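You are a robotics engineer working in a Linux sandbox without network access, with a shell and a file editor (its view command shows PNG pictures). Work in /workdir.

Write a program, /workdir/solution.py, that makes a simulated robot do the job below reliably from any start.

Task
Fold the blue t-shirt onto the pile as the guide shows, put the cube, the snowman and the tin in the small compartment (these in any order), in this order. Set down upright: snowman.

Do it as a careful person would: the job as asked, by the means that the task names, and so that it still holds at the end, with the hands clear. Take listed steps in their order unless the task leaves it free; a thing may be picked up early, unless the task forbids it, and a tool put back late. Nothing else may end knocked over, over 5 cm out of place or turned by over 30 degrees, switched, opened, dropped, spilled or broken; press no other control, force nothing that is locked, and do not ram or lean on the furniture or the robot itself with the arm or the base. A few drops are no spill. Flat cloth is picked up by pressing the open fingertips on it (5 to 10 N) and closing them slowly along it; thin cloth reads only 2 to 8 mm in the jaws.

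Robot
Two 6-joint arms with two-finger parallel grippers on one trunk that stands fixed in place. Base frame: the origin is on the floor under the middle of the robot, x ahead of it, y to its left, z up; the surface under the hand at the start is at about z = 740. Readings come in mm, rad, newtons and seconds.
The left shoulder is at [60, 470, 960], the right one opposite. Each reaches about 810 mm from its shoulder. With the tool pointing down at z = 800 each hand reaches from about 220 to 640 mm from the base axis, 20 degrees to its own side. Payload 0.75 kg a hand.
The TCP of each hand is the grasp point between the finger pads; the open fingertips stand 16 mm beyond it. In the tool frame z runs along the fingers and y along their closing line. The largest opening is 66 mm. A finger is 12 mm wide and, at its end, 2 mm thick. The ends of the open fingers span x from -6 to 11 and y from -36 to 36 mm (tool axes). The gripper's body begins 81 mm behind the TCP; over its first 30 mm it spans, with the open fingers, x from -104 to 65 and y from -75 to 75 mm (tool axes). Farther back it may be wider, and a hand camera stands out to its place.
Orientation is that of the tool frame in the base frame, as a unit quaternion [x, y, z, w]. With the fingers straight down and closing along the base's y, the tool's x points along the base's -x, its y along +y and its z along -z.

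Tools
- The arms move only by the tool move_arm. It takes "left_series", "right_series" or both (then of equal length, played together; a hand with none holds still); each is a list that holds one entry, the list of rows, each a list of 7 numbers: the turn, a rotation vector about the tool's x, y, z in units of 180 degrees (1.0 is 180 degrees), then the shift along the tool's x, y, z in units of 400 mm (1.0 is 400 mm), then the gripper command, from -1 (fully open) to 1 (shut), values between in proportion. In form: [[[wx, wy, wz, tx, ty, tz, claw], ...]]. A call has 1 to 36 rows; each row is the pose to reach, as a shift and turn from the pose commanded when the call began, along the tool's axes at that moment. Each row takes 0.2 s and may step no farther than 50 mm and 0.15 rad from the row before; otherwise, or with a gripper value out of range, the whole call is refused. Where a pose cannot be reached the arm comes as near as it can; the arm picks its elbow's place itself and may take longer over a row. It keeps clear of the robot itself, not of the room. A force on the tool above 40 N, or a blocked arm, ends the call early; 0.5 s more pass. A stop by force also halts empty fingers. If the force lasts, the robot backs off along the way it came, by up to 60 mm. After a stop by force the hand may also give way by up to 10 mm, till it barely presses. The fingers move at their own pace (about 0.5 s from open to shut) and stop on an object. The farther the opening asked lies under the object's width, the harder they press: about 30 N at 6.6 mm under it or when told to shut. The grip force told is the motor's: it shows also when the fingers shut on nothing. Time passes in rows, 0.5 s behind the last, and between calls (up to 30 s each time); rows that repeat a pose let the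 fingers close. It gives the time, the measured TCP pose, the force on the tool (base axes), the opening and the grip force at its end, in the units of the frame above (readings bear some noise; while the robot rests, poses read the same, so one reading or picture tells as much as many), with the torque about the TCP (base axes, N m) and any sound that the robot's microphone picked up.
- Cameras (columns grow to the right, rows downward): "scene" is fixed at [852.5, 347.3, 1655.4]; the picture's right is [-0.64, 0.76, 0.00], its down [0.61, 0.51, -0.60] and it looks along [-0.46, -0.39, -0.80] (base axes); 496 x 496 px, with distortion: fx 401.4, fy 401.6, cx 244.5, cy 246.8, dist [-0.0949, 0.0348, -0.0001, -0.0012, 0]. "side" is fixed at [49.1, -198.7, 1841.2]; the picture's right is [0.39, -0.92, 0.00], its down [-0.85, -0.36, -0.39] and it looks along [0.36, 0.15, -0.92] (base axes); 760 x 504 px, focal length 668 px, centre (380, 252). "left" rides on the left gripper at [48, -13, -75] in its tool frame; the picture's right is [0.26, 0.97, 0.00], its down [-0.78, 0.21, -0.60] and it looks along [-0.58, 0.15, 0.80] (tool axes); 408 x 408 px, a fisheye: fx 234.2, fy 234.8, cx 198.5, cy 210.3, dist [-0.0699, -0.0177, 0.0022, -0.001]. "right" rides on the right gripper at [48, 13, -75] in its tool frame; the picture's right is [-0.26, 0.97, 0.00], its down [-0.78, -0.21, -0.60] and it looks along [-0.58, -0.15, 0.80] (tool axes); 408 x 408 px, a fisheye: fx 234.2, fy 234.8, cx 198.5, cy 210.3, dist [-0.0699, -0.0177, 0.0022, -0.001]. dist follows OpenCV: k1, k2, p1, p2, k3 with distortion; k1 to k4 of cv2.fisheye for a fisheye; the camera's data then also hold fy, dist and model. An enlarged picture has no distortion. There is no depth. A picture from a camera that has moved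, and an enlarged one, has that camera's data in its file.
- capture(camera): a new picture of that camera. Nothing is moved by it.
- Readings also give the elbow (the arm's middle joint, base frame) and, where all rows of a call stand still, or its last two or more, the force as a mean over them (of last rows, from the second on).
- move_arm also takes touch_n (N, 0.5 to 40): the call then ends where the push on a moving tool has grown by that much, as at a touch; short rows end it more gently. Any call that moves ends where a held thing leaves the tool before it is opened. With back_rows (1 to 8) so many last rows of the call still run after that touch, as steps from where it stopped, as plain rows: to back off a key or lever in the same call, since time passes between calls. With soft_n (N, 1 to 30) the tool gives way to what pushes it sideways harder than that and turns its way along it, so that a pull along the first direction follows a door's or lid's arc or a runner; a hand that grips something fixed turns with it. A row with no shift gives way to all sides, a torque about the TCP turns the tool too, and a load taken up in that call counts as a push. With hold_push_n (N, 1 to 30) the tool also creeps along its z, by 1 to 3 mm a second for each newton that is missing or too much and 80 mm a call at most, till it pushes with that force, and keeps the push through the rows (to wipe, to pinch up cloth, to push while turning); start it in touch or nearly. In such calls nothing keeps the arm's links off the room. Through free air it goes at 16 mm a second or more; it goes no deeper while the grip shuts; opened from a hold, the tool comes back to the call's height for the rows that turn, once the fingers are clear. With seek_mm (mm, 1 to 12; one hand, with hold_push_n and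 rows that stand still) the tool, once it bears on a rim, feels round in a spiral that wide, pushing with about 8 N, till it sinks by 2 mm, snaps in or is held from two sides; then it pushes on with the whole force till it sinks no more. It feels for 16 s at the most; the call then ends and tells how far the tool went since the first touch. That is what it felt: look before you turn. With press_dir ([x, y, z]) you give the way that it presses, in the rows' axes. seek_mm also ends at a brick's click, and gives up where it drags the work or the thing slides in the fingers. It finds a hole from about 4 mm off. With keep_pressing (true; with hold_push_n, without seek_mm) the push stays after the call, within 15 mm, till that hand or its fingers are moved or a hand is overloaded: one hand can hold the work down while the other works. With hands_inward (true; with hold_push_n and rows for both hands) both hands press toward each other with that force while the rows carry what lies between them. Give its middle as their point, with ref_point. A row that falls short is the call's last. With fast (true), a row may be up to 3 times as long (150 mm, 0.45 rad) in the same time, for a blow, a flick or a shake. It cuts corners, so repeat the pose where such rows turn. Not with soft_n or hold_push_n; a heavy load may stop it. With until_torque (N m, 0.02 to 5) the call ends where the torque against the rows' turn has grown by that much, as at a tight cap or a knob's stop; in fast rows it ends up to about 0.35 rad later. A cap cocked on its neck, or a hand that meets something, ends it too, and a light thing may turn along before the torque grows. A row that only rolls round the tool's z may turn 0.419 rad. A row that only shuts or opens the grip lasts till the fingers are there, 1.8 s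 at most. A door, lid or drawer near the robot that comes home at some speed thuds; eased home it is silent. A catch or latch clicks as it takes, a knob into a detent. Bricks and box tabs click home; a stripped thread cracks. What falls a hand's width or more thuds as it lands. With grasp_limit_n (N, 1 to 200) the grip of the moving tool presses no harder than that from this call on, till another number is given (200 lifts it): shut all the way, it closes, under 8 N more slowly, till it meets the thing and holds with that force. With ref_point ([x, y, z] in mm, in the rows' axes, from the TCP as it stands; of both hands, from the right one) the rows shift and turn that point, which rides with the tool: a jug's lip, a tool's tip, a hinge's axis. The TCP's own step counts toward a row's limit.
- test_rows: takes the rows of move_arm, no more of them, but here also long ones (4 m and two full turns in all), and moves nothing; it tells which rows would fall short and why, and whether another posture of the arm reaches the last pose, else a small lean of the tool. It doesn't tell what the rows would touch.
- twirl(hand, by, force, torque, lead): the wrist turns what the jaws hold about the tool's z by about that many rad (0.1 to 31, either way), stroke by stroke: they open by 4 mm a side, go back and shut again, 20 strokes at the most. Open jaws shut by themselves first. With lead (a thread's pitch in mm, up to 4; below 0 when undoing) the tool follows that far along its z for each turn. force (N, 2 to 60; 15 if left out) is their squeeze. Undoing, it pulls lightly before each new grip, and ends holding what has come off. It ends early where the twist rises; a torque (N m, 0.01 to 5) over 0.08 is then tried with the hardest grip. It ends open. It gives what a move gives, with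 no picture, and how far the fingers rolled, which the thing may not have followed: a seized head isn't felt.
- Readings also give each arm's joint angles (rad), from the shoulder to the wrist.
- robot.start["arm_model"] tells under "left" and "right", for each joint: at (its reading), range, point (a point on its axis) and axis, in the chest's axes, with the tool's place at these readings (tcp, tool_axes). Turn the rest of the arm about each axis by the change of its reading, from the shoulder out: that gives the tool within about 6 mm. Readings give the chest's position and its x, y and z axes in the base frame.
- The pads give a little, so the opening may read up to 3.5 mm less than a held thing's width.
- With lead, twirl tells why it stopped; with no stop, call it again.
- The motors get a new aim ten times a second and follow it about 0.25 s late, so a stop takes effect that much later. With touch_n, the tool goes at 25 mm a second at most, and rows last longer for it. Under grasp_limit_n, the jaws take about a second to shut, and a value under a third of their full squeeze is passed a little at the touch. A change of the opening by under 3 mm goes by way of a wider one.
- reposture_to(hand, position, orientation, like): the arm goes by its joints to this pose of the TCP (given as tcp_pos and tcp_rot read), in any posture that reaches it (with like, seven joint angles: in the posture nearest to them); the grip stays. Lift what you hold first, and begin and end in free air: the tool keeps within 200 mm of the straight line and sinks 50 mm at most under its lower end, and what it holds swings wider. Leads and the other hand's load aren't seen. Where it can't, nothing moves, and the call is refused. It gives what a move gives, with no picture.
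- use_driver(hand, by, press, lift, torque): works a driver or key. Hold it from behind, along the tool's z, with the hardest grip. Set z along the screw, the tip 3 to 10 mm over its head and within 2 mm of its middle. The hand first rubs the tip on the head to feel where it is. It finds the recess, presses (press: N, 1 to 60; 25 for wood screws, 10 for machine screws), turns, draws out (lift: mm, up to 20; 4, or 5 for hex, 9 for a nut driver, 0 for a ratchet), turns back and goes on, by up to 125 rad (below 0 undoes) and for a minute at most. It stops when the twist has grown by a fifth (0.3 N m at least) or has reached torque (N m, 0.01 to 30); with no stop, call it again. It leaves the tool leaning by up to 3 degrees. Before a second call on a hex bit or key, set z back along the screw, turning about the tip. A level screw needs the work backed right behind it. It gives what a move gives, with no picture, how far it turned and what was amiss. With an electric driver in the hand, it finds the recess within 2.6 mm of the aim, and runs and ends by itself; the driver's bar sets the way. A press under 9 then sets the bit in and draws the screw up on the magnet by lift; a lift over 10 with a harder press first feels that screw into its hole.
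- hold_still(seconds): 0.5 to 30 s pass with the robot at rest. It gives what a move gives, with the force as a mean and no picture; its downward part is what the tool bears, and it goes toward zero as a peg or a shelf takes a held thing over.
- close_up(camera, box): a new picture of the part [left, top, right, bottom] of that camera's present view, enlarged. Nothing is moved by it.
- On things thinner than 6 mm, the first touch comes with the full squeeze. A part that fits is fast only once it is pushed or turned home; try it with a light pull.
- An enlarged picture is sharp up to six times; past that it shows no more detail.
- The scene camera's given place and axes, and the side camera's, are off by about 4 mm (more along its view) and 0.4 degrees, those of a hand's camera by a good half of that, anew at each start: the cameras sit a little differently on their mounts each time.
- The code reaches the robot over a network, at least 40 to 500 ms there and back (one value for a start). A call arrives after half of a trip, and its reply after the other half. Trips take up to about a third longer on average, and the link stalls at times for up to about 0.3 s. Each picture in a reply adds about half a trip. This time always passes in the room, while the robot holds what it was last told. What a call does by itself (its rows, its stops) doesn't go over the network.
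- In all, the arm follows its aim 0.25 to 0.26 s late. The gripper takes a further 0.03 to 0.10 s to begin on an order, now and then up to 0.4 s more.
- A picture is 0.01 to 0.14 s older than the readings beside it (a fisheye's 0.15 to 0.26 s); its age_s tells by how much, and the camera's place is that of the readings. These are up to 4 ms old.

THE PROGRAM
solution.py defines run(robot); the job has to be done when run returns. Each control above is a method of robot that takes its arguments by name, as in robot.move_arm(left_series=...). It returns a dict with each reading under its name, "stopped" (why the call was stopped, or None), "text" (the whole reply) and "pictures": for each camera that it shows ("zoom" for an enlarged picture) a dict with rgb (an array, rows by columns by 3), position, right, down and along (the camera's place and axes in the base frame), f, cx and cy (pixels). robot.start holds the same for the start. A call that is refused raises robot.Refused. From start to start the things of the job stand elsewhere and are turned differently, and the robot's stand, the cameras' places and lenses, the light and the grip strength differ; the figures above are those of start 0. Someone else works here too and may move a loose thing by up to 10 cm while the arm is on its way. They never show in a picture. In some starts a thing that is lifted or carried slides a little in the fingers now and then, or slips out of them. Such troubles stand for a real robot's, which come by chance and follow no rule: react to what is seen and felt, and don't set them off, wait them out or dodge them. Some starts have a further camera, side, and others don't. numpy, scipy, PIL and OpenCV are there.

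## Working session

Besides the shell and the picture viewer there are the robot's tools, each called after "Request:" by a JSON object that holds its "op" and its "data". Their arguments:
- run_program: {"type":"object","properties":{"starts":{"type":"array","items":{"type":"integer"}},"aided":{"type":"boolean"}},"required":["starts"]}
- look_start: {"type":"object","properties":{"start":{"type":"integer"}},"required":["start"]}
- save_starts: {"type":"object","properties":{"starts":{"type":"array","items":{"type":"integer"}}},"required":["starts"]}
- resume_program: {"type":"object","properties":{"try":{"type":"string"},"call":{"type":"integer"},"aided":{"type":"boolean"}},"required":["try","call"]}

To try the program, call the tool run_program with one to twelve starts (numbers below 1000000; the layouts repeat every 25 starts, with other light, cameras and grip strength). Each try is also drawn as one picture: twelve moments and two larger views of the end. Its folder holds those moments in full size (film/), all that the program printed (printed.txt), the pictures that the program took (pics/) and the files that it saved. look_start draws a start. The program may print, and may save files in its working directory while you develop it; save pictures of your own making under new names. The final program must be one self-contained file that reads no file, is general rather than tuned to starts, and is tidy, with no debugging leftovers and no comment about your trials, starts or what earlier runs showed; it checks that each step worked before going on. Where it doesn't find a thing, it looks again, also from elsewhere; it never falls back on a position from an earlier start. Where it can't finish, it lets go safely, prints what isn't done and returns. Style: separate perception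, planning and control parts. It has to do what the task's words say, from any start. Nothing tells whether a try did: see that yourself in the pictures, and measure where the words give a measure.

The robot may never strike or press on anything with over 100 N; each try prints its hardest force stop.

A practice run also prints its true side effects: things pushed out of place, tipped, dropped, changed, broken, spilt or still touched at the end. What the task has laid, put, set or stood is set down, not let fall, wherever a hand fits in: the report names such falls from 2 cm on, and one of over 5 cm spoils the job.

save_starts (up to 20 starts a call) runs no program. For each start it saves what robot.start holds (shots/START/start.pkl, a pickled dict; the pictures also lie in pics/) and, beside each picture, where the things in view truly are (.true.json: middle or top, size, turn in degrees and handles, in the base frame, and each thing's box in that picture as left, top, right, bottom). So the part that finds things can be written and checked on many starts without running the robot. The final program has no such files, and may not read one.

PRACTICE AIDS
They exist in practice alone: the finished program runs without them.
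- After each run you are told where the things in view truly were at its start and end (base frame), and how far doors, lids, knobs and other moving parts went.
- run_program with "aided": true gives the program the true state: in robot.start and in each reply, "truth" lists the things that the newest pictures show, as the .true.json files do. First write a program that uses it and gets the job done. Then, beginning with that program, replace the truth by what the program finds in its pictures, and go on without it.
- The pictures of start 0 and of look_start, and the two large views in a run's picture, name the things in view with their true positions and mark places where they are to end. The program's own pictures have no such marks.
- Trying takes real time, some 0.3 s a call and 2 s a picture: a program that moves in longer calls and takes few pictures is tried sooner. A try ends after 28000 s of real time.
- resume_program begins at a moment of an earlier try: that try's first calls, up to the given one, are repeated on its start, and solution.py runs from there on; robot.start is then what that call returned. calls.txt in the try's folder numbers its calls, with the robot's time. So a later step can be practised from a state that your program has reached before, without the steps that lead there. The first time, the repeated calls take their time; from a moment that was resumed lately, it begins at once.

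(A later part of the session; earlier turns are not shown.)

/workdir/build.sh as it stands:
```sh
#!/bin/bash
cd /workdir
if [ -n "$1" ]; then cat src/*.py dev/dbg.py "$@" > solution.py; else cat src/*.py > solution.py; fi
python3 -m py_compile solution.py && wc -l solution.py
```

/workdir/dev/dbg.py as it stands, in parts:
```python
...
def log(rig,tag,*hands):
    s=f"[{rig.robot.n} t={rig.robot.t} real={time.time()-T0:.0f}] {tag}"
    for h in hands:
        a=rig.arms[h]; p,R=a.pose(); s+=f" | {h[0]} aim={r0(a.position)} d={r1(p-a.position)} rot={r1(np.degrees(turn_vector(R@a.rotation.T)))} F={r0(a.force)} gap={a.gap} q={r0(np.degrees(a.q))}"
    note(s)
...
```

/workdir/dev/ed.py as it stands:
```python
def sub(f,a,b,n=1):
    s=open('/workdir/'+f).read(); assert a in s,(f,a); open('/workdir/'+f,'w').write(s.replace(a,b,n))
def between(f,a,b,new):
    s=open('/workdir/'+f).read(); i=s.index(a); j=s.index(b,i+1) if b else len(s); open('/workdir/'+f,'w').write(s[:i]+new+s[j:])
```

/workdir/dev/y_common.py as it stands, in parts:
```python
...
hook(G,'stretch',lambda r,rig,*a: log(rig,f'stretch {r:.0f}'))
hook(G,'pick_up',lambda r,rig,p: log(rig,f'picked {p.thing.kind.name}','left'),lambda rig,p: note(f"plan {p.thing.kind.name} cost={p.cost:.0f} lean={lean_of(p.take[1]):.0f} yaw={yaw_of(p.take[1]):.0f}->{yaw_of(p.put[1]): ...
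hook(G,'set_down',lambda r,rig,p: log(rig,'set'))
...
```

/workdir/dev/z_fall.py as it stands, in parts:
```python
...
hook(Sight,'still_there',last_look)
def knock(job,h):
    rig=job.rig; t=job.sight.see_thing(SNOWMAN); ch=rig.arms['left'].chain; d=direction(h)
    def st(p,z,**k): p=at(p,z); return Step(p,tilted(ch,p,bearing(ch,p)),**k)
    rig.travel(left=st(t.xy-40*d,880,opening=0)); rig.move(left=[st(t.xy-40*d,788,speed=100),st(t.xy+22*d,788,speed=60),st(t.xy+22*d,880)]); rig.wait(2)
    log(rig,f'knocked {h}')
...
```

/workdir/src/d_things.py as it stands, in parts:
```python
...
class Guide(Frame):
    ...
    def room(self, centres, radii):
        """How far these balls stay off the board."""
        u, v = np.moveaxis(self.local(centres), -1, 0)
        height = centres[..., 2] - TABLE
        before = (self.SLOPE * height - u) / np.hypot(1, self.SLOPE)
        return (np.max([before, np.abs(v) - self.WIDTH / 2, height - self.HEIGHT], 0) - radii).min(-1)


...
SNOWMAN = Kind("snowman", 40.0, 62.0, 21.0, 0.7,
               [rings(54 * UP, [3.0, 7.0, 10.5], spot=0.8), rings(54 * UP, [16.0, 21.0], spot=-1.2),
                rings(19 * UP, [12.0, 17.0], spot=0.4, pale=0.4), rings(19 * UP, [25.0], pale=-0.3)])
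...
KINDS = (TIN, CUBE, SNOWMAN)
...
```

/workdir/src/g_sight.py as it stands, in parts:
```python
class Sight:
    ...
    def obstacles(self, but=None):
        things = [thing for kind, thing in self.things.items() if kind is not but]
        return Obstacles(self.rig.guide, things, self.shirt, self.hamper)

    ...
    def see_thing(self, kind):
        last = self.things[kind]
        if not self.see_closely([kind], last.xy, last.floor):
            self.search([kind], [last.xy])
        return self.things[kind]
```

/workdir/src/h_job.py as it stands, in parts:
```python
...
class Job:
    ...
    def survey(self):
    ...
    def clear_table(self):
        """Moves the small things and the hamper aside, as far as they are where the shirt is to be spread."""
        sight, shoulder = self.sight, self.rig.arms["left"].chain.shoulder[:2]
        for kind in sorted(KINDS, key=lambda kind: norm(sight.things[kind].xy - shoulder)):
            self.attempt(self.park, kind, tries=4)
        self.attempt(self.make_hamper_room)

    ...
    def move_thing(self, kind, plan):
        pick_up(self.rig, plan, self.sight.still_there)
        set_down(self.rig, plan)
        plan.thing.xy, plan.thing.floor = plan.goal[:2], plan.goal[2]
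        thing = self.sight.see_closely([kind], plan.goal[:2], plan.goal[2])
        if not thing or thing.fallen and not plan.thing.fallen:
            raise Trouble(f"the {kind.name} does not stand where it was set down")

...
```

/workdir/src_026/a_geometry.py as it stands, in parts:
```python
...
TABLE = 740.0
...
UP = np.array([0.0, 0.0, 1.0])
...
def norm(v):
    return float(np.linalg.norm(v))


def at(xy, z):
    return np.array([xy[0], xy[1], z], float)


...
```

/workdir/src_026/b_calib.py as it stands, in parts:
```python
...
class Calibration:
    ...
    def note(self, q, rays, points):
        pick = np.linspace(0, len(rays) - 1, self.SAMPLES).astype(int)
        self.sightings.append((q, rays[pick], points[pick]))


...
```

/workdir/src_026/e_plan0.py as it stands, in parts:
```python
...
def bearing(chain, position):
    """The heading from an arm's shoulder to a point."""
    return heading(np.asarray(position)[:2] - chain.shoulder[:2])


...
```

Request:
{"op": "run_program", "data": {"starts": [135,126,127,128,130,131,134,136,141,143,145,146], "aided": true}}

```text
start 135: the program ran to its end; ended at 183 s after 121 calls; force stops 0; side effects: none; picture: runs/027_start135/film.png
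truly, at the start (base frame, mm): blue baby t-shirt middle [427.0, -124.0, 760.0], its own corners (two of the hem, then the upper outer ends) [[386.0, -97.0, 741.0], [417.0, -105.0, 742.0], [370.0, -86.0, 743.0], [450.0, -182.0, 741.0]], the middle of its top edge [444.0, -57.0, 742.0], 28% lying open; cube middle [530.0, 238.0, 758.0], turned 173.0 degrees; small compartment top [573.0, -389.0, 744.0], turned -94.0 degrees; snowman middle [594.0, 25.0, 771.0], turned -3.0 degrees; tin middle [321.0, 318.0, 752.0], turned -135.0 degrees; folded teal baby t-shirt middle [411.0, -383.0, 774.0], turned -93.0 degrees; folded red baby t-shirt middle [419.0, -383.0, 754.0], turned -95.0 degrees
truly, at the end (base frame, mm): blue baby t-shirt middle [427.0, -124.0, 760.0], its own corners (two of the hem, then the upper outer ends) [[386.0, -97.0, 741.0], [417.0, -105.0, 742.0], [370.0, -86.0, 743.0], [450.0, -182.0, 741.0]], the middle of its top edge [444.0, -57.0, 742.0], 28% lying open; cube middle [530.0, 238.0, 758.0], turned 173.0 degrees; small compartment top [573.0, -389.0, 744.0], turned -94.0 degrees; snowman middle [586.0, 15.0, 771.0], turned 5.0 degrees; tin middle [321.0, 318.0, 752.0], turned -135.0 degrees; folded teal baby t-shirt middle [411.0, -383.0, 774.0], turned -93.0 degrees; brown gift hamper middle [459.0, -381.0, 752.0], turned -94.0 degrees; folded red baby t-shirt middle [419.0, -383.0, 754.0], turned -95.0 degrees; folding guide middle [792.0, -119.0, 873.0], turned -76.0 degrees

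start 126: the program ran to its end; ended at 259 s after 138 calls; force stops 0; side effects: none; picture: runs/027_start126/film.png
truly, at the start (base frame, mm): blue baby t-shirt middle [435.0, -105.0, 760.0], its own corners (two of the hem, then the upper outer ends) [[400.0, -70.0, 741.0], [429.0, -84.0, 742.0], [386.0, -56.0, 743.0], [447.0, -166.0, 741.0]], the middle of its top edge [464.0, -41.0, 742.0], 29% lying open; cube middle [404.0, 295.0, 758.0], turned 91.0 degrees; small compartment top [601.0, -447.0, 744.0], turned -116.0 degrees; snowman middle [294.0, 238.0, 771.0], turned -119.0 degrees; tin middle [444.0, 97.0, 752.0], turned 144.0 degrees; folded teal baby t-shirt middle [453.0, -381.0, 774.0], turned -114.0 degrees; folded red baby t-shirt middle [461.0, -384.0, 754.0], turned -117.0 degrees; brown gift hamper middle [499.0, -397.0, 752.0], turned -116.0 degrees
truly, at the end (base frame, mm): blue baby t-shirt middle [435.0, -105.0, 760.0], its own corners (two of the hem, then the upper outer ends) [[400.0, -70.0, 741.0], [429.0, -84.0, 742.0], [386.0, -56.0, 743.0], [447.0, -166.0, 741.0]], the middle of its top edge [464.0, -41.0, 742.0], 29% lying open; cube middle [404.0, 295.0, 758.0], turned 91.0 degrees; small compartment top [601.0, -447.0, 744.0], turned -116.0 degrees; snowman middle [289.0, 210.0, 771.0], turned -122.0 degrees; tin middle [444.0, 97.0, 752.0], turned 144.0 degrees; folded teal baby t-shirt middle [453.0, -381.0, 774.0], turned -114.0 degrees; folded red baby t-shirt middle [461.0, -384.0, 754.0], turned -117.0 degrees; brown gift hamper middle [499.0, -397.0, 752.0], turned -116.0 degrees; folding guide middle [841.0, -260.0, 873.0], turned -100.0 degrees

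start 127: the program ran to its end; ended at 166 s after 125 calls; force stops 0; side effects: none; picture: runs/027_start127/film.png
truly, at the start (base frame, mm): blue baby t-shirt middle [510.0, -116.0, 760.0], its own corners (two of the hem, then the upper outer ends) [[462.0, -107.0, 741.0], [494.0, -102.0, 742.0], [442.0, -103.0, 743.0], [554.0, -160.0, 741.0]], the middle of its top edge [499.0, -47.0, 742.0], 28% lying open; cube middle [433.0, 159.0, 758.0], turned 166.0 degrees; small compartment top [606.0, -390.0, 744.0], turned -88.0 degrees; snowman middle [462.0, 319.0, 771.0], turned 121.0 degrees; tin middle [561.0, 71.0, 752.0], turned 70.0 degrees; folded teal baby t-shirt middle [444.0, -402.0, 774.0], turned -86.0 degrees; folded red baby t-shirt middle [453.0, -396.0, 754.0], turned -89.0 degrees; brown gift hamper middle [492.0, -395.0, 752.0], turned -88.0 degrees
truly, at the end (base frame, mm): blue baby t-shirt middle [510.0, -116.0, 760.0], its own corners (two of the hem, then the upper outer ends) [[462.0, -107.0, 741.0], [494.0, -102.0, 742.0], [442.0, -103.0, 743.0], [554.0, -160.0, 741.0]], the middle of its top edge [499.0, -47.0, 742.0], 28% lying open; cube middle [433.0, 159.0, 758.0], turned 166.0 degrees; small compartment top [606.0, -390.0, 744.0], turned -88.0 degrees; snowman middle [440.0, 304.0, 771.0], turned 137.0 degrees; tin middle [561.0, 71.0, 752.0], turned 70.0 degrees; folded teal baby t-shirt middle [444.0, -402.0, 774.0], turned -86.0 degrees; folded red baby t-shirt middle [453.0, -396.0, 754.0], turned -89.0 degrees; brown gift hamper middle [492.0, -395.0, 752.0], turned -88.0 degrees; folding guide middle [834.0, -25.0, 873.0], turned -99.0 degrees

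start 128: the program ran to its end; ended at 152 s after 116 calls; force stops 0; side effects: none; picture: runs/027_start128/film.png
truly, at the start (base frame, mm): blue baby t-shirt middle [404.0, -33.0, 760.0], its own corners (two of the hem, then the upper outer ends) [[361.0, -9.0, 741.0], [392.0, -15.0, 742.0], [343.0, 1.0, 743.0], [432.0, -88.0, 741.0]], the middle of its top edge [414.0, 36.0, 742.0], 28% lying open; cube middle [403.0, 265.0, 758.0], turned 93.0 degrees; small compartment top [555.0, -360.0, 744.0], turned -85.0 degrees; snowman middle [402.0, 355.0, 771.0], turned 91.0 degrees; tin middle [314.0, 231.0, 752.0], turned 147.0 degrees
truly, at the end (base frame, mm): blue baby t-shirt middle [404.0, -33.0, 760.0], its own corners (two of the hem, then the upper outer ends) [[361.0, -9.0, 741.0], [392.0, -15.0, 742.0], [343.0, 1.0, 743.0], [432.0, -88.0, 741.0]], the middle of its top edge [414.0, 36.0, 742.0], 28% lying open; cube middle [403.0, 265.0, 758.0], turned 93.0 degrees; small compartment top [555.0, -360.0, 744.0], turned -85.0 degrees; snowman middle [421.0, 335.0, 771.0], turned 89.0 degrees; tin middle [314.0, 231.0, 752.0], turned 147.0 degrees; folded teal baby t-shirt middle [393.0, -378.0, 774.0], turned -84.0 degrees; brown gift hamper middle [441.0, -369.0, 752.0], turned -85.0 degrees; folded red baby t-shirt middle [403.0, -371.0, 754.0], turned -87.0 degrees; folding guide middle [758.0, -106.0, 873.0], turned -98.0 degrees

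start 130: the program ran to its end; ended at 182 s after 116 calls; force stops 0; side effects: none; picture: runs/027_start130/film.png
truly, at the start (base frame, mm): blue baby t-shirt middle [485.0, -51.0, 760.0], its own corners (two of the hem, then the upper outer ends) [[440.0, -30.0, 741.0], [472.0, -34.0, 742.0], [422.0, -22.0, 743.0], [516.0, -105.0, 741.0]], the middle of its top edge [491.0, 18.0, 742.0], 28% lying open; cube middle [298.0, 136.0, 758.0], turned 11.0 degrees; small compartment top [580.0, -380.0, 744.0], turned -80.0 degrees; snowman middle [566.0, 354.0, 771.0], turned 39.0 degrees; tin middle [531.0, 209.0, 752.0], turned -26.0 degrees; folded teal baby t-shirt middle [421.0, -413.0, 774.0], turned -79.0 degrees; folded red baby t-shirt middle [430.0, -402.0, 754.0], turned -81.0 degrees; brown gift hamper middle [468.0, -399.0, 752.0], turned -80.0 degrees
truly, at the end (base frame, mm): blue baby t-shirt middle [485.0, -51.0, 760.0], its own corners (two of the hem, then the upper outer ends) [[440.0, -30.0, 741.0], [472.0, -34.0, 742.0], [422.0, -22.0, 743.0], [516.0, -105.0, 741.0]], the middle of its top edge [491.0, 18.0, 742.0], 28% lying open; cube middle [298.0, 136.0, 758.0], turned 11.0 degrees; small compartment top [580.0, -380.0, 744.0], turned -80.0 degrees; snowman middle [599.0, 348.0, 771.0], turned 38.0 degrees; tin middle [531.0, 209.0, 752.0], turned -26.0 degrees; folded teal baby t-shirt middle [421.0, -413.0, 774.0], turned -79.0 degrees; brown gift hamper middle [468.0, -399.0, 752.0], turned -80.0 degrees; folded red baby t-shirt middle [430.0, -402.0, 754.0], turned -81.0 degrees; folding guide middle [739.0, 26.0, 873.0], turned -97.0 degrees

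start 131: the program ran to its end; ended at 182 s after 126 calls; force stops 0; side effects: none; picture: runs/027_start131/film.png
truly, at the start (base frame, mm): blue baby t-shirt middle [514.0, -40.0, 760.0], its own corners (two of the hem, then the upper outer ends) [[465.0, -35.0, 741.0], [496.0, -28.0, 742.0], [445.0, -32.0, 743.0], [560.0, -81.0, 741.0]], the middle of its top edge [498.0, 28.0, 742.0], 28% lying open; cube middle [564.0, 110.0, 758.0], turned 4.0 degrees; small compartment top [580.0, -464.0, 744.0], turned -86.0 degrees; snowman middle [416.0, 139.0, 771.0], turned -87.0 degrees; tin middle [500.0, 186.0, 752.0], turned -116.0 degrees; folded teal baby t-shirt middle [418.0, -481.0, 774.0], turned -85.0 degrees; folded red baby t-shirt middle [428.0, -474.0, 754.0], turned -87.0 degrees; brown gift hamper middle [466.0, -473.0, 752.0], turned -86.0 degrees
truly, at the end (base frame, mm): blue baby t-shirt middle [514.0, -40.0, 760.0], its own corners (two of the hem, then the upper outer ends) [[465.0, -35.0, 741.0], [496.0, -28.0, 742.0], [445.0, -32.0, 743.0], [560.0, -81.0, 741.0]], the middle of its top edge [498.0, 28.0, 742.0], 28% lying open; cube middle [564.0, 110.0, 758.0], turned 4.0 degrees; small compartment top [580.0, -464.0, 744.0], turned -86.0 degrees; snowman middle [425.0, 170.0, 771.0], turned -97.0 degrees; tin middle [500.0, 186.0, 752.0], turned -116.0 degrees; folded teal baby t-shirt middle [418.0, -481.0, 774.0], turned -85.0 degrees; folded red baby t-shirt middle [428.0, -474.0, 754.0], turned -87.0 degrees; brown gift hamper middle [466.0, -473.0, 752.0], turned -86.0 degrees

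start 134: the program ran to its end; ended at 179 s after 126 calls; force stops 0; side effects: none; picture: runs/027_start134/film.png
truly, at the start (base frame, mm): blue baby t-shirt middle [491.0, -120.0, 760.0], its own corners (two of the hem, then the upper outer ends) [[442.0, -114.0, 741.0], [473.0, -108.0, 742.0], [422.0, -110.0, 743.0], [536.0, -163.0, 741.0]], the middle of its top edge [476.0, -52.0, 742.0], 28% lying open; cube middle [445.0, 156.0, 758.0], turned -149.0 degrees; small compartment top [546.0, -454.0, 744.0], turned -88.0 degrees; snowman middle [395.0, 307.0, 771.0], turned 127.0 degrees; tin middle [602.0, 177.0, 752.0], turned -142.0 degrees; folded teal baby t-shirt middle [384.0, -465.0, 774.0], turned -87.0 degrees; folded red baby t-shirt middle [393.0, -460.0, 754.0], turned -89.0 degrees; brown gift hamper middle [432.0, -458.0, 752.0], turned -88.0 degrees
truly, at the end (base frame, mm): blue baby t-shirt middle [491.0, -120.0, 760.0], its own corners (two of the hem, then the upper outer ends) [[442.0, -114.0, 741.0], [473.0, -108.0, 742.0], [422.0, -110.0, 743.0], [536.0, -163.0, 741.0]], the middle of its top edge [476.0, -52.0, 742.0], 28% lying open; cube middle [445.0, 156.0, 758.0], turned -149.0 degrees; small compartment top [546.0, -454.0, 744.0], turned -88.0 degrees; snowman middle [362.0, 308.0, 771.0], turned 128.0 degrees; tin middle [602.0, 177.0, 752.0], turned -142.0 degrees; folded teal baby t-shirt middle [384.0, -465.0, 774.0], turned -87.0 degrees; folded red baby t-shirt middle [393.0, -460.0, 754.0], turned -89.0 degrees; brown gift hamper middle [432.0, -458.0, 752.0], turned -88.0 degrees

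start 136: the program ran to its end; ended at 174 s after 126 calls; force stops 0; side effects: none; picture: runs/027_start136/film.png
truly, at the start (base frame, mm): blue baby t-shirt middle [391.0, -52.0, 760.0], its own corners (two of the hem, then the upper outer ends) [[342.0, -50.0, 741.0], [372.0, -41.0, 742.0], [322.0, -49.0, 743.0], [441.0, -90.0, 741.0]], the middle of its top edge [370.0, 14.0, 742.0], 28% lying open; cube middle [342.0, 267.0, 758.0], turned -87.0 degrees; small compartment top [623.0, -281.0, 744.0], turned -86.0 degrees; snowman middle [344.0, 181.0, 771.0], turned -175.0 degrees; tin middle [524.0, 141.0, 752.0], turned 18.0 degrees; folded teal baby t-shirt middle [462.0, -298.0, 774.0], turned -84.0 degrees; folded red baby t-shirt middle [472.0, -291.0, 754.0], turned -87.0 degrees; brown gift hamper middle [510.0, -289.0, 752.0], turned -86.0 degrees; folding guide middle [721.0, 67.0, 873.0], turned -90.0 degrees
truly, at the end (base frame, mm): blue baby t-shirt middle [391.0, -52.0, 760.0], its own corners (two of the hem, then the upper outer ends) [[342.0, -50.0, 741.0], [372.0, -41.0, 742.0], [322.0, -49.0, 743.0], [441.0, -90.0, 741.0]], the middle of its top edge [370.0, 14.0, 742.0], 28% lying open; cube middle [342.0, 267.0, 758.0], turned -87.0 degrees; small compartment top [623.0, -281.0, 744.0], turned -86.0 degrees; snowman middle [362.0, 160.0, 771.0], turned -177.0 degrees; tin middle [524.0, 141.0, 752.0], turned 18.0 degrees; folded teal baby t-shirt middle [462.0, -298.0, 774.0], turned -84.0 degrees; folded red baby t-shirt middle [472.0, -291.0, 754.0], turned -87.0 degrees; brown gift hamper middle [510.0, -289.0, 752.0], turned -86.0 degrees; folding guide middle [721.0, 67.0, 873.0], turned -90.0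 degrees

start 141: the program ran to its end; ended at 168 s after 123 calls; force stops 0; side effects: none; picture: runs/027_start141/film.png
truly, at the start (base frame, mm): blue baby t-shirt middle [493.0, -101.0, 760.0], its own corners (two of the hem, then the upper outer ends) [[447.0, -82.0, 741.0], [479.0, -84.0, 742.0], [429.0, -75.0, 743.0], [528.0, -152.0, 741.0]], the middle of its top edge [495.0, -31.0, 742.0], 28% lying open; cube middle [282.0, 168.0, 758.0], turned -54.0 degrees; small compartment top [583.0, -357.0, 744.0], turned -80.0 degrees; snowman middle [314.0, 95.0, 771.0], turned 157.0 degrees; tin middle [318.0, -21.0, 752.0], turned 170.0 degrees; folded teal baby t-shirt middle [424.0, -390.0, 774.0], turned -79.0 degrees; folded red baby t-shirt middle [433.0, -379.0, 754.0], turned -81.0 degrees; brown gift hamper middle [471.0, -377.0, 752.0], turned -80.0 degrees
truly, at the end (base frame, mm): blue baby t-shirt middle [493.0, -101.0, 760.0], its own corners (two of the hem, then the upper outer ends) [[447.0, -82.0, 741.0], [479.0, -84.0, 742.0], [429.0, -75.0, 743.0], [528.0, -152.0, 741.0]], the middle of its top edge [495.0, -31.0, 742.0], 28% lying open; cube middle [282.0, 168.0, 758.0], turned -54.0 degrees; small compartment top [583.0, -357.0, 744.0], turned -80.0 degrees; snowman middle [304.0, 70.0, 771.0], turned 154.0 degrees; tin middle [318.0, -21.0, 752.0], turned 170.0 degrees; folded teal baby t-shirt middle [424.0, -390.0, 774.0], turned -79.0 degrees; brown gift hamper middle [471.0, -377.0, 752.0], turned -80.0 degrees; folded red baby t-shirt middle [433.0, -379.0, 754.0], turned -81.0 degrees

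start 143: the program ran to its end; ended at 158 s after 117 calls; force stops 0; side effects: none; picture: runs/027_start143/film.png
truly, at the start (base frame, mm): blue baby t-shirt middle [415.0, -122.0, 760.0], its own corners (two of the hem, then the upper outer ends) [[369.0, -104.0, 741.0], [401.0, -105.0, 742.0], [351.0, -96.0, 743.0], [450.0, -173.0, 741.0]], the middle of its top edge [417.0, -52.0, 742.0], 28% lying open; cube middle [301.0, -15.0, 758.0], turned -137.0 degrees; small compartment top [552.0, -501.0, 744.0], turned -112.0 degrees; snowman middle [425.0, 163.0, 771.0], turned -175.0 degrees; tin middle [493.0, 85.0, 752.0], turned -63.0 degrees; folded teal baby t-shirt middle [400.0, -446.0, 774.0], turned -110.0 degrees; folded red baby t-shirt middle [408.0, -451.0, 754.0], turned -113.0 degrees; brown gift hamper middle [447.0, -459.0, 752.0], turned -112.0 degrees
truly, at the end (base frame, mm): blue baby t-shirt middle [415.0, -122.0, 760.0], its own corners (two of the hem, then the upper outer ends) [[369.0, -104.0, 741.0], [401.0, -105.0, 742.0], [351.0, -96.0, 743.0], [450.0, -173.0, 741.0]], the middle of its top edge [417.0, -52.0, 742.0], 28% lying open; cube middle [301.0, -15.0, 758.0], turned -137.0 degrees; small compartment top [552.0, -501.0, 744.0], turned -112.0 degrees; snowman middle [412.0, 141.0, 771.0], turned -178.0 degrees; tin middle [493.0, 85.0, 752.0], turned -63.0 degrees; folded teal baby t-shirt middle [400.0, -446.0, 774.0], turned -110.0 degrees; folded red baby t-shirt middle [408.0, -451.0, 754.0], turned -113.0 degrees; brown gift hamper middle [447.0, -459.0, 752.0], turned -112.0 degrees; folding guide middle [783.0, -121.0, 873.0], turned -99.0 degrees

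start 145: the program ran to its end; ended at 172 s after 132 calls; force stops 0; side effects: none; picture: runs/027_start145/film.png
truly, at the start (base frame, mm): blue baby t-shirt middle [393.0, -76.0, 760.0], its own corners (two of the hem, then the upper outer ends) [[347.0, -58.0, 741.0], [379.0, -59.0, 742.0], [329.0, -50.0, 743.0], [428.0, -127.0, 741.0]], the middle of its top edge [395.0, -6.0, 742.0], 28% lying open; cube middle [380.0, 339.0, 758.0], turned -122.0 degrees; small compartment top [647.0, -418.0, 744.0], turned -94.0 degrees; snowman middle [547.0, 331.0, 771.0], turned 51.0 degrees; tin middle [518.0, 245.0, 752.0], turned -132.0 degrees; folded teal baby t-shirt middle [484.0, -412.0, 774.0], turned -93.0 degrees; folded red baby t-shirt middle [493.0, -412.0, 754.0], turned -96.0 degrees; brown gift hamper middle [533.0, -410.0, 752.0], turned -94.0 degrees
truly, at the end (base frame, mm): blue baby t-shirt middle [393.0, -76.0, 760.0], its own corners (two of the hem, then the upper outer ends) [[347.0, -58.0, 741.0], [379.0, -59.0, 742.0], [329.0, -50.0, 743.0], [428.0, -127.0, 741.0]], the middle of its top edge [395.0, -6.0, 742.0], 28% lying open; cube middle [380.0, 339.0, 758.0], turned -122.0 degrees; small compartment top [647.0, -418.0, 744.0], turned -94.0 degrees; snowman middle [577.0, 318.0, 771.0], turned 51.0 degrees; tin middle [518.0, 245.0, 752.0], turned -132.0 degrees; folding guide middle [750.0, 15.0, 873.0], turned -93.0 degrees; folded teal baby t-shirt middle [484.0, -412.0, 774.0], turned -93.0 degrees; folded red baby t-shirt middle [493.0, -412.0, 754.0], turned -96.0 degrees; brown gift hamper middle [533.0, -410.0, 752.0], turned -94.0 degrees

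start 146: the program ran to its end; ended at 202 s after 137 calls; force stops 0; side effects: none; picture: runs/027_start146/film.png
truly, at the start (base frame, mm): blue baby t-shirt middle [389.0, -43.0, 760.0], its own corners (two of the hem, then the upper outer ends) [[340.0, -39.0, 741.0], [371.0, -31.0, 742.0], [320.0, -37.0, 743.0], [437.0, -82.0, 741.0]], the middle of its top edge [371.0, 25.0, 742.0], 28% lying open; cube middle [561.0, 305.0, 758.0], turned -175.0 degrees; small compartment top [621.0, -287.0, 744.0], turned -69.0 degrees; snowman middle [325.0, 228.0, 771.0], turned 10.0 degrees; tin middle [344.0, 148.0, 752.0], turned 173.0 degrees
truly, at the end (base frame, mm): blue baby t-shirt middle [389.0, -43.0, 760.0], its own corners (two of the hem, then the upper outer ends) [[340.0, -39.0, 741.0], [371.0, -31.0, 742.0], [320.0, -37.0, 743.0], [437.0, -82.0, 741.0]], the middle of its top edge [371.0, 25.0, 742.0], 28% lying open; cube middle [561.0, 305.0, 758.0], turned -175.0 degrees; small compartment top [621.0, -287.0, 744.0], turned -69.0 degrees; snowman middle [352.0, 240.0, 771.0], turned 16.0 degrees; tin middle [344.0, 148.0, 752.0], turned 173.0 degrees; folded teal baby t-shirt middle [471.0, -350.0, 774.0], turned -68.0 degrees; folded red baby t-shirt middle [477.0, -338.0, 754.0], turned -70.0 degrees; brown gift hamper middle [514.0, -328.0, 752.0], turned -69.0 degrees
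```

```bash
cd /workdir && tail -25 runs/027_start135/log.txt | cut -c1-200
```

```text
    try: body(job)
         ~~~~^^^^^
  File "solution.py", line 2671, in body
    job.clear_table()
    ~~~~~~~~~~~~~~~^^
  File "solution.py", line 2188, in clear_table
    self.attempt(self.park, kind, tries=4)
    ~~~~~~~~~~~~^^^^^^^^^^^^^^^^^^^^^^^^^^
  File "solution.py", line 2158, in attempt
    return step(*arguments)
  File "solution.py", line 2605, in g
    try: r=f(*a,**k)
           ~^^^^^^^^
  File "solution.py", line 2195, in park
    self.move_thing(kind, Transfer(self.rig.arms["left"].chain, thing, spots, self.sight.obstacles(kind)))
    ~~~~~~~~~~~~~~~^^^^^^^^^^^^^^^^^^^^^^^^^^^^^^^^^^^^^^^^^^^^^^^^^^^^^^^^^^^^^^^^^^^^^^^^^^^^^^^^^^^^^^^
  File "solution.py", line 2219, in move_thing
    pick_up(self.rig, plan, self.sight.still_there)
    ~~~~~~~^^^^^^^^^^^^^^^^^^^^^^^^^^^^^^^^^^^^^^^^
  File "solution.py", line 2604, in g
    if before: before(*a,**k)
               ~~~~~~^^^^^^^^
TypeError: <lambda>() takes 2 positional arguments but 3 were given

[121 t=182.9 real=285] end
```

```bash
cd /workdir && python3 - <<'E'
import sys; sys.path.insert(0,'dev')
from ed import *
sub('dev/y_common.py',"lambda r,rig,p: log(rig,f'picked {p.thing.kind.name}','left'),lambda rig,p: note(f\"plan {p","lambda r,rig,p,s: log(rig,f'picked {p.thing.kind.name}','left'),lambda rig,p,s: note(f\"plan {type(p).__name__} {p")
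between('dev/z_fall.py','def knock','def run','''class Tipping(Transfer):
    PITCHES,SWING=(0,10,20,30,40,50),50.0
class Tipping2(Transfer):
    PITCHES,SWING=(-20,-10,0),-50.0
def body(job):
    S['job']=job; n=job.rig.number; S['cap']=1500; S['most']=12
    job.survey(); job.clear_table(); sight=job.sight; ch=job.rig.arms['left'].chain
    rng=np.random.default_rng(n); plans=[]
    for _ in range(12):
        p=at((rng.uniform(max(320,sight.edge+90),560),rng.uniform(60,300)),TABLE+3); ob=sight.obstacles(SNOWMAN)
        if ob.room(p[None]+12*UP,np.zeros(1))<19 or np.linalg.norm(ob.posts[:,:2]-p[:2],axis=1).min()<75: continue
        plans.append((Tipping,Tipping2)[n%2](ch,sight.things[SNOWMAN],[(p,[bearing(ch,p)+rng.uniform(-110,110)])],ob))
        if plans[-1].cost<70: break
    try: job.move_thing(SNOWMAN,min(plans,key=lambda p:p.cost))
    except Trouble as e: note('tipped',e)
    job.clear_table()
    for k in KINDS: job.sight.see_thing(k)
''')
E
./build.sh dev/y_common.py dev/z_fall.py
```

```text
2676 solution.py
```

Request:
{"op": "run_program", "data": {"starts": [135,126,127,128,130,131,141,145], "aided": true}}

```text
start 135: the program ran to its end; ended at 276 s after 183 calls; force stops 0; side effects: none; picture: runs/028_start135/film.png
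truly, at the start (base frame, mm): blue baby t-shirt middle [427.0, -124.0, 760.0], its own corners (two of the hem, then the upper outer ends) [[386.0, -97.0, 741.0], [417.0, -105.0, 742.0], [370.0, -86.0, 743.0], [450.0, -182.0, 741.0]], the middle of its top edge [444.0, -57.0, 742.0], 28% lying open; cube middle [530.0, 238.0, 758.0], turned 173.0 degrees; small compartment top [573.0, -389.0, 744.0], turned -94.0 degrees; snowman middle [594.0, 25.0, 771.0], turned -3.0 degrees; tin middle [321.0, 318.0, 752.0], turned -135.0 degrees; folded teal baby t-shirt middle [411.0, -383.0, 774.0], turned -93.0 degrees; folded red baby t-shirt middle [419.0, -383.0, 754.0], turned -95.0 degrees
truly, at the end (base frame, mm): blue baby t-shirt middle [427.0, -124.0, 760.0], its own corners (two of the hem, then the upper outer ends) [[386.0, -97.0, 741.0], [417.0, -105.0, 742.0], [370.0, -86.0, 743.0], [450.0, -182.0, 741.0]], the middle of its top edge [444.0, -57.0, 742.0], 28% lying open; cube middle [542.0, 392.0, 758.0], turned 170.0 degrees; small compartment top [573.0, -389.0, 744.0], turned -94.0 degrees; snowman middle [594.0, 25.0, 771.0], turned -3.0 degrees; tin middle [321.0, 318.0, 752.0], turned -135.0 degrees; folding guide middle [792.0, -119.0, 873.0], turned -76.0 degrees; folded teal baby t-shirt middle [411.0, -383.0, 774.0], turned -93.0 degrees; brown gift hamper middle [459.0, -381.0, 752.0], turned -94.0 degrees; folded red baby t-shirt middle [419.0, -383.0, 754.0], turned -95.0 degrees

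start 126: the program ran to its end; ended at 559 s after 297 calls; force stops 0; side effects: none; picture: runs/028_start126/film.png
truly, at the start (base frame, mm): blue baby t-shirt middle [435.0, -105.0, 760.0], its own corners (two of the hem, then the upper outer ends) [[400.0, -70.0, 741.0], [429.0, -84.0, 742.0], [386.0, -56.0, 743.0], [447.0, -166.0, 741.0]], the middle of its top edge [464.0, -41.0, 742.0], 29% lying open; cube middle [404.0, 295.0, 758.0], turned 91.0 degrees; small compartment top [601.0, -447.0, 744.0], turned -116.0 degrees; snowman middle [294.0, 238.0, 771.0], turned -119.0 degrees; tin middle [444.0, 97.0, 752.0], turned 144.0 degrees; folded teal baby t-shirt middle [453.0, -381.0, 774.0], turned -114.0 degrees; folded red baby t-shirt middle [461.0, -384.0, 754.0], turned -117.0 degrees; brown gift hamper middle [499.0, -397.0, 752.0], turned -116.0 degrees
truly, at the end (base frame, mm): blue baby t-shirt middle [435.0, -105.0, 760.0], its own corners (two of the hem, then the upper outer ends) [[400.0, -70.0, 741.0], [429.0, -84.0, 742.0], [386.0, -56.0, 743.0], [447.0, -166.0, 741.0]], the middle of its top edge [464.0, -41.0, 742.0], 29% lying open; cube middle [404.0, 295.0, 758.0], turned 91.0 degrees; small compartment top [599.0, -486.0, 744.0], turned -116.0 degrees; snowman middle [321.0, 278.0, 771.0], turned 129.0 degrees; tin middle [539.0, 391.0, 752.0], turned 179.0 degrees; folded teal baby t-shirt middle [452.0, -420.0, 774.0], turned -115.0 degrees; folded red baby t-shirt middle [460.0, -423.0, 754.0], turned -117.0 degrees; brown gift hamper middle [497.0, -436.0, 752.0], turned -116.0 degrees; folding guide middle [841.0, -260.0, 873.0], turned -100.0 degrees

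start 127: the program ran to its end; ended at 297 s after 214 calls; force stops 0; side effects: none; picture: runs/028_start127/film.png
truly, at the start (base frame, mm): blue baby t-shirt middle [510.0, -116.0, 760.0], its own corners (two of the hem, then the upper outer ends) [[462.0, -107.0, 741.0], [494.0, -102.0, 742.0], [442.0, -103.0, 743.0], [554.0, -160.0, 741.0]], the middle of its top edge [499.0, -47.0, 742.0], 28% lying open; cube middle [433.0, 159.0, 758.0], turned 166.0 degrees; small compartment top [606.0, -390.0, 744.0], turned -88.0 degrees; snowman middle [462.0, 319.0, 771.0], turned 121.0 degrees; tin middle [561.0, 71.0, 752.0], turned 70.0 degrees; folded teal baby t-shirt middle [444.0, -402.0, 774.0], turned -86.0 degrees; folded red baby t-shirt middle [453.0, -396.0, 754.0], turned -89.0 degrees; brown gift hamper middle [492.0, -395.0, 752.0], turned -88.0 degrees
truly, at the end (base frame, mm): blue baby t-shirt middle [510.0, -116.0, 760.0], its own corners (two of the hem, then the upper outer ends) [[462.0, -107.0, 741.0], [494.0, -102.0, 742.0], [442.0, -103.0, 743.0], [554.0, -160.0, 741.0]], the middle of its top edge [499.0, -47.0, 742.0], 28% lying open; cube middle [392.0, 395.0, 758.0], turned 167.0 degrees; small compartment top [606.0, -390.0, 744.0], turned -88.0 degrees; snowman middle [390.0, 153.0, 757.0], turned -12.0 degrees; tin middle [569.0, 395.0, 752.0], turned 107.0 degrees; folded teal baby t-shirt middle [444.0, -402.0, 774.0], turned -86.0 degrees; folded red baby t-shirt middle [453.0, -396.0, 754.0], turned -89.0 degrees; brown gift hamper middle [492.0, -395.0, 752.0], turned -88.0 degrees

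start 128: the program ran to its end; ended at 351 s after 258 calls; force stops 0; side effects: none; picture: runs/028_start128/film.png
truly, at the start (base frame, mm): blue baby t-shirt middle [404.0, -33.0, 760.0], its own corners (two of the hem, then the upper outer ends) [[361.0, -9.0, 741.0], [392.0, -15.0, 742.0], [343.0, 1.0, 743.0], [432.0, -88.0, 741.0]], the middle of its top edge [414.0, 36.0, 742.0], 28% lying open; cube middle [403.0, 265.0, 758.0], turned 93.0 degrees; small compartment top [555.0, -360.0, 744.0], turned -85.0 degrees; snowman middle [402.0, 355.0, 771.0], turned 91.0 degrees; tin middle [314.0, 231.0, 752.0], turned 147.0 degrees
truly, at the end (base frame, mm): blue baby t-shirt middle [404.0, -33.0, 760.0], its own corners (two of the hem, then the upper outer ends) [[361.0, -9.0, 741.0], [392.0, -15.0, 742.0], [343.0, 1.0, 743.0], [432.0, -88.0, 741.0]], the middle of its top edge [414.0, 36.0, 742.0], 28% lying open; cube middle [512.0, 386.0, 758.0], turned 79.0 degrees; small compartment top [553.0, -387.0, 744.0], turned -86.0 degrees; snowman middle [391.0, 576.0, 756.0], turned -132.0 degrees; tin middle [335.0, 449.0, 752.0], turned -172.0 degrees; folded teal baby t-shirt middle [391.0, -404.0, 774.0], turned -84.0 degrees; folded red baby t-shirt middle [401.0, -397.0, 754.0], turned -87.0 degrees; brown gift hamper middle [439.0, -396.0, 752.0], turned -86.0 degrees

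start 130: the program ran to its end; ended at 404 s after 265 calls; force stops 0; side effects: none; picture: runs/028_start130/film.png
truly, at the start (base frame, mm): blue baby t-shirt middle [485.0, -51.0, 760.0], its own corners (two of the hem, then the upper outer ends) [[440.0, -30.0, 741.0], [472.0, -34.0, 742.0], [422.0, -22.0, 743.0], [516.0, -105.0, 741.0]], the middle of its top edge [491.0, 18.0, 742.0], 28% lying open; cube middle [298.0, 136.0, 758.0], turned 11.0 degrees; small compartment top [580.0, -380.0, 744.0], turned -80.0 degrees; snowman middle [566.0, 354.0, 771.0], turned 39.0 degrees; tin middle [531.0, 209.0, 752.0], turned -26.0 degrees; folded teal baby t-shirt middle [421.0, -413.0, 774.0], turned -79.0 degrees; folded red baby t-shirt middle [430.0, -402.0, 754.0], turned -81.0 degrees; brown gift hamper middle [468.0, -399.0, 752.0], turned -80.0 degrees
truly, at the end (base frame, mm): blue baby t-shirt middle [485.0, -51.0, 760.0], its own corners (two of the hem, then the upper outer ends) [[440.0, -30.0, 741.0], [472.0, -34.0, 742.0], [422.0, -22.0, 743.0], [516.0, -105.0, 741.0]], the middle of its top edge [491.0, 18.0, 742.0], 28% lying open; cube middle [331.0, 394.0, 758.0], turned 74.0 degrees; small compartment top [580.0, -380.0, 744.0], turned -80.0 degrees; snowman middle [507.0, 554.0, 756.0], turned -135.0 degrees; tin middle [456.0, 391.0, 752.0], turned -7.0 degrees; folded teal baby t-shirt middle [421.0, -413.0, 774.0], turned -79.0 degrees; folded red baby t-shirt middle [430.0, -402.0, 754.0], turned -81.0 degrees; brown gift hamper middle [468.0, -399.0, 752.0], turned -80.0 degrees

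start 131: the program ran to its end; ended at 381 s after 251 calls; force stops 0; side effects: none; picture: runs/028_start131/film.png
truly, at the start (base frame, mm): blue baby t-shirt middle [514.0, -40.0, 760.0], its own corners (two of the hem, then the upper outer ends) [[465.0, -35.0, 741.0], [496.0, -28.0, 742.0], [445.0, -32.0, 743.0], [560.0, -81.0, 741.0]], the middle of its top edge [498.0, 28.0, 742.0], 28% lying open; cube middle [564.0, 110.0, 758.0], turned 4.0 degrees; small compartment top [580.0, -464.0, 744.0], turned -86.0 degrees; snowman middle [416.0, 139.0, 771.0], turned -87.0 degrees; tin middle [500.0, 186.0, 752.0], turned -116.0 degrees; folded teal baby t-shirt middle [418.0, -481.0, 774.0], turned -85.0 degrees; folded red baby t-shirt middle [428.0, -474.0, 754.0], turned -87.0 degrees; brown gift hamper middle [466.0, -473.0, 752.0], turned -86.0 degrees
truly, at the end (base frame, mm): blue baby t-shirt middle [514.0, -40.0, 760.0], its own corners (two of the hem, then the upper outer ends) [[465.0, -35.0, 741.0], [496.0, -28.0, 742.0], [445.0, -32.0, 743.0], [560.0, -81.0, 741.0]], the middle of its top edge [498.0, 28.0, 742.0], 28% lying open; cube middle [603.0, 453.0, 758.0], turned -2.0 degrees; small compartment top [580.0, -464.0, 744.0], turned -86.0 degrees; snowman middle [323.0, 387.0, 756.0], turned -65.0 degrees; tin middle [511.0, 393.0, 752.0], turned -96.0 degrees; folded teal baby t-shirt middle [418.0, -481.0, 774.0], turned -85.0 degrees; folded red baby t-shirt middle [428.0, -474.0, 754.0], turned -87.0 degrees; brown gift hamper middle [466.0, -473.0, 752.0], turned -86.0 degrees

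start 141: the program ran to its end; ended at 384 s after 259 calls; force stops 0; side effects: none; picture: runs/028_start141/film.png
truly, at the start (base frame, mm): blue baby t-shirt middle [493.0, -101.0, 760.0], its own corners (two of the hem, then the upper outer ends) [[447.0, -82.0, 741.0], [479.0, -84.0, 742.0], [429.0, -75.0, 743.0], [528.0, -152.0, 741.0]], the middle of its top edge [495.0, -31.0, 742.0], 28% lying open; cube middle [282.0, 168.0, 758.0], turned -54.0 degrees; small compartment top [583.0, -357.0, 744.0], turned -80.0 degrees; snowman middle [314.0, 95.0, 771.0], turned 157.0 degrees; tin middle [318.0, -21.0, 752.0], turned 170.0 degrees; folded teal baby t-shirt middle [424.0, -390.0, 774.0], turned -79.0 degrees; folded red baby t-shirt middle [433.0, -379.0, 754.0], turned -81.0 degrees; brown gift hamper middle [471.0, -377.0, 752.0], turned -80.0 degrees
truly, at the end (base frame, mm): blue baby t-shirt middle [493.0, -101.0, 760.0], its own corners (two of the hem, then the upper outer ends) [[447.0, -82.0, 741.0], [479.0, -84.0, 742.0], [429.0, -75.0, 743.0], [528.0, -152.0, 741.0]], the middle of its top edge [495.0, -31.0, 742.0], 28% lying open; cube middle [321.0, 396.0, 758.0], turned -16.0 degrees; small compartment top [583.0, -382.0, 744.0], turned -80.0 degrees; snowman middle [454.0, 381.0, 757.0], turned 24.0 degrees; tin middle [565.0, 397.0, 752.0], turned -139.0 degrees; folded teal baby t-shirt middle [424.0, -415.0, 774.0], turned -79.0 degrees; folded red baby t-shirt middle [432.0, -403.0, 754.0], turned -81.0 degrees; brown gift hamper middle [470.0, -401.0, 752.0], turned -80.0 degrees

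start 145: the program ran to its end; ended at 317 s after 232 calls; force stops 0; side effects: none; picture: runs/028_start145/film.png
truly, at the start (base frame, mm): blue baby t-shirt middle [393.0, -76.0, 760.0], its own corners (two of the hem, then the upper outer ends) [[347.0, -58.0, 741.0], [379.0, -59.0, 742.0], [329.0, -50.0, 743.0], [428.0, -127.0, 741.0]], the middle of its top edge [395.0, -6.0, 742.0], 28% lying open; cube middle [380.0, 339.0, 758.0], turned -122.0 degrees; small compartment top [647.0, -418.0, 744.0], turned -94.0 degrees; snowman middle [547.0, 331.0, 771.0], turned 51.0 degrees; tin middle [518.0, 245.0, 752.0], turned -132.0 degrees; folded teal baby t-shirt middle [484.0, -412.0, 774.0], turned -93.0 degrees; folded red baby t-shirt middle [493.0, -412.0, 754.0], turned -96.0 degrees; brown gift hamper middle [533.0, -410.0, 752.0], turned -94.0 degrees
truly, at the end (base frame, mm): blue baby t-shirt middle [393.0, -76.0, 760.0], its own corners (two of the hem, then the upper outer ends) [[347.0, -58.0, 741.0], [379.0, -59.0, 742.0], [329.0, -50.0, 743.0], [428.0, -127.0, 741.0]], the middle of its top edge [395.0, -6.0, 742.0], 28% lying open; cube middle [380.0, 339.0, 758.0], turned -122.0 degrees; small compartment top [647.0, -418.0, 744.0], turned -94.0 degrees; snowman middle [523.0, 386.0, 771.0], turned -92.0 degrees; tin middle [336.0, 450.0, 752.0], turned -105.0 degrees; folded teal baby t-shirt middle [484.0, -412.0, 774.0], turned -93.0 degrees; folded red baby t-shirt middle [493.0, -412.0, 754.0], turned -96.0 degrees; brown gift hamper middle [533.0, -410.0, 752.0], turned -94.0 degrees; folding guide middle [750.0, 15.0, 873.0], turned -93.0 degrees
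```

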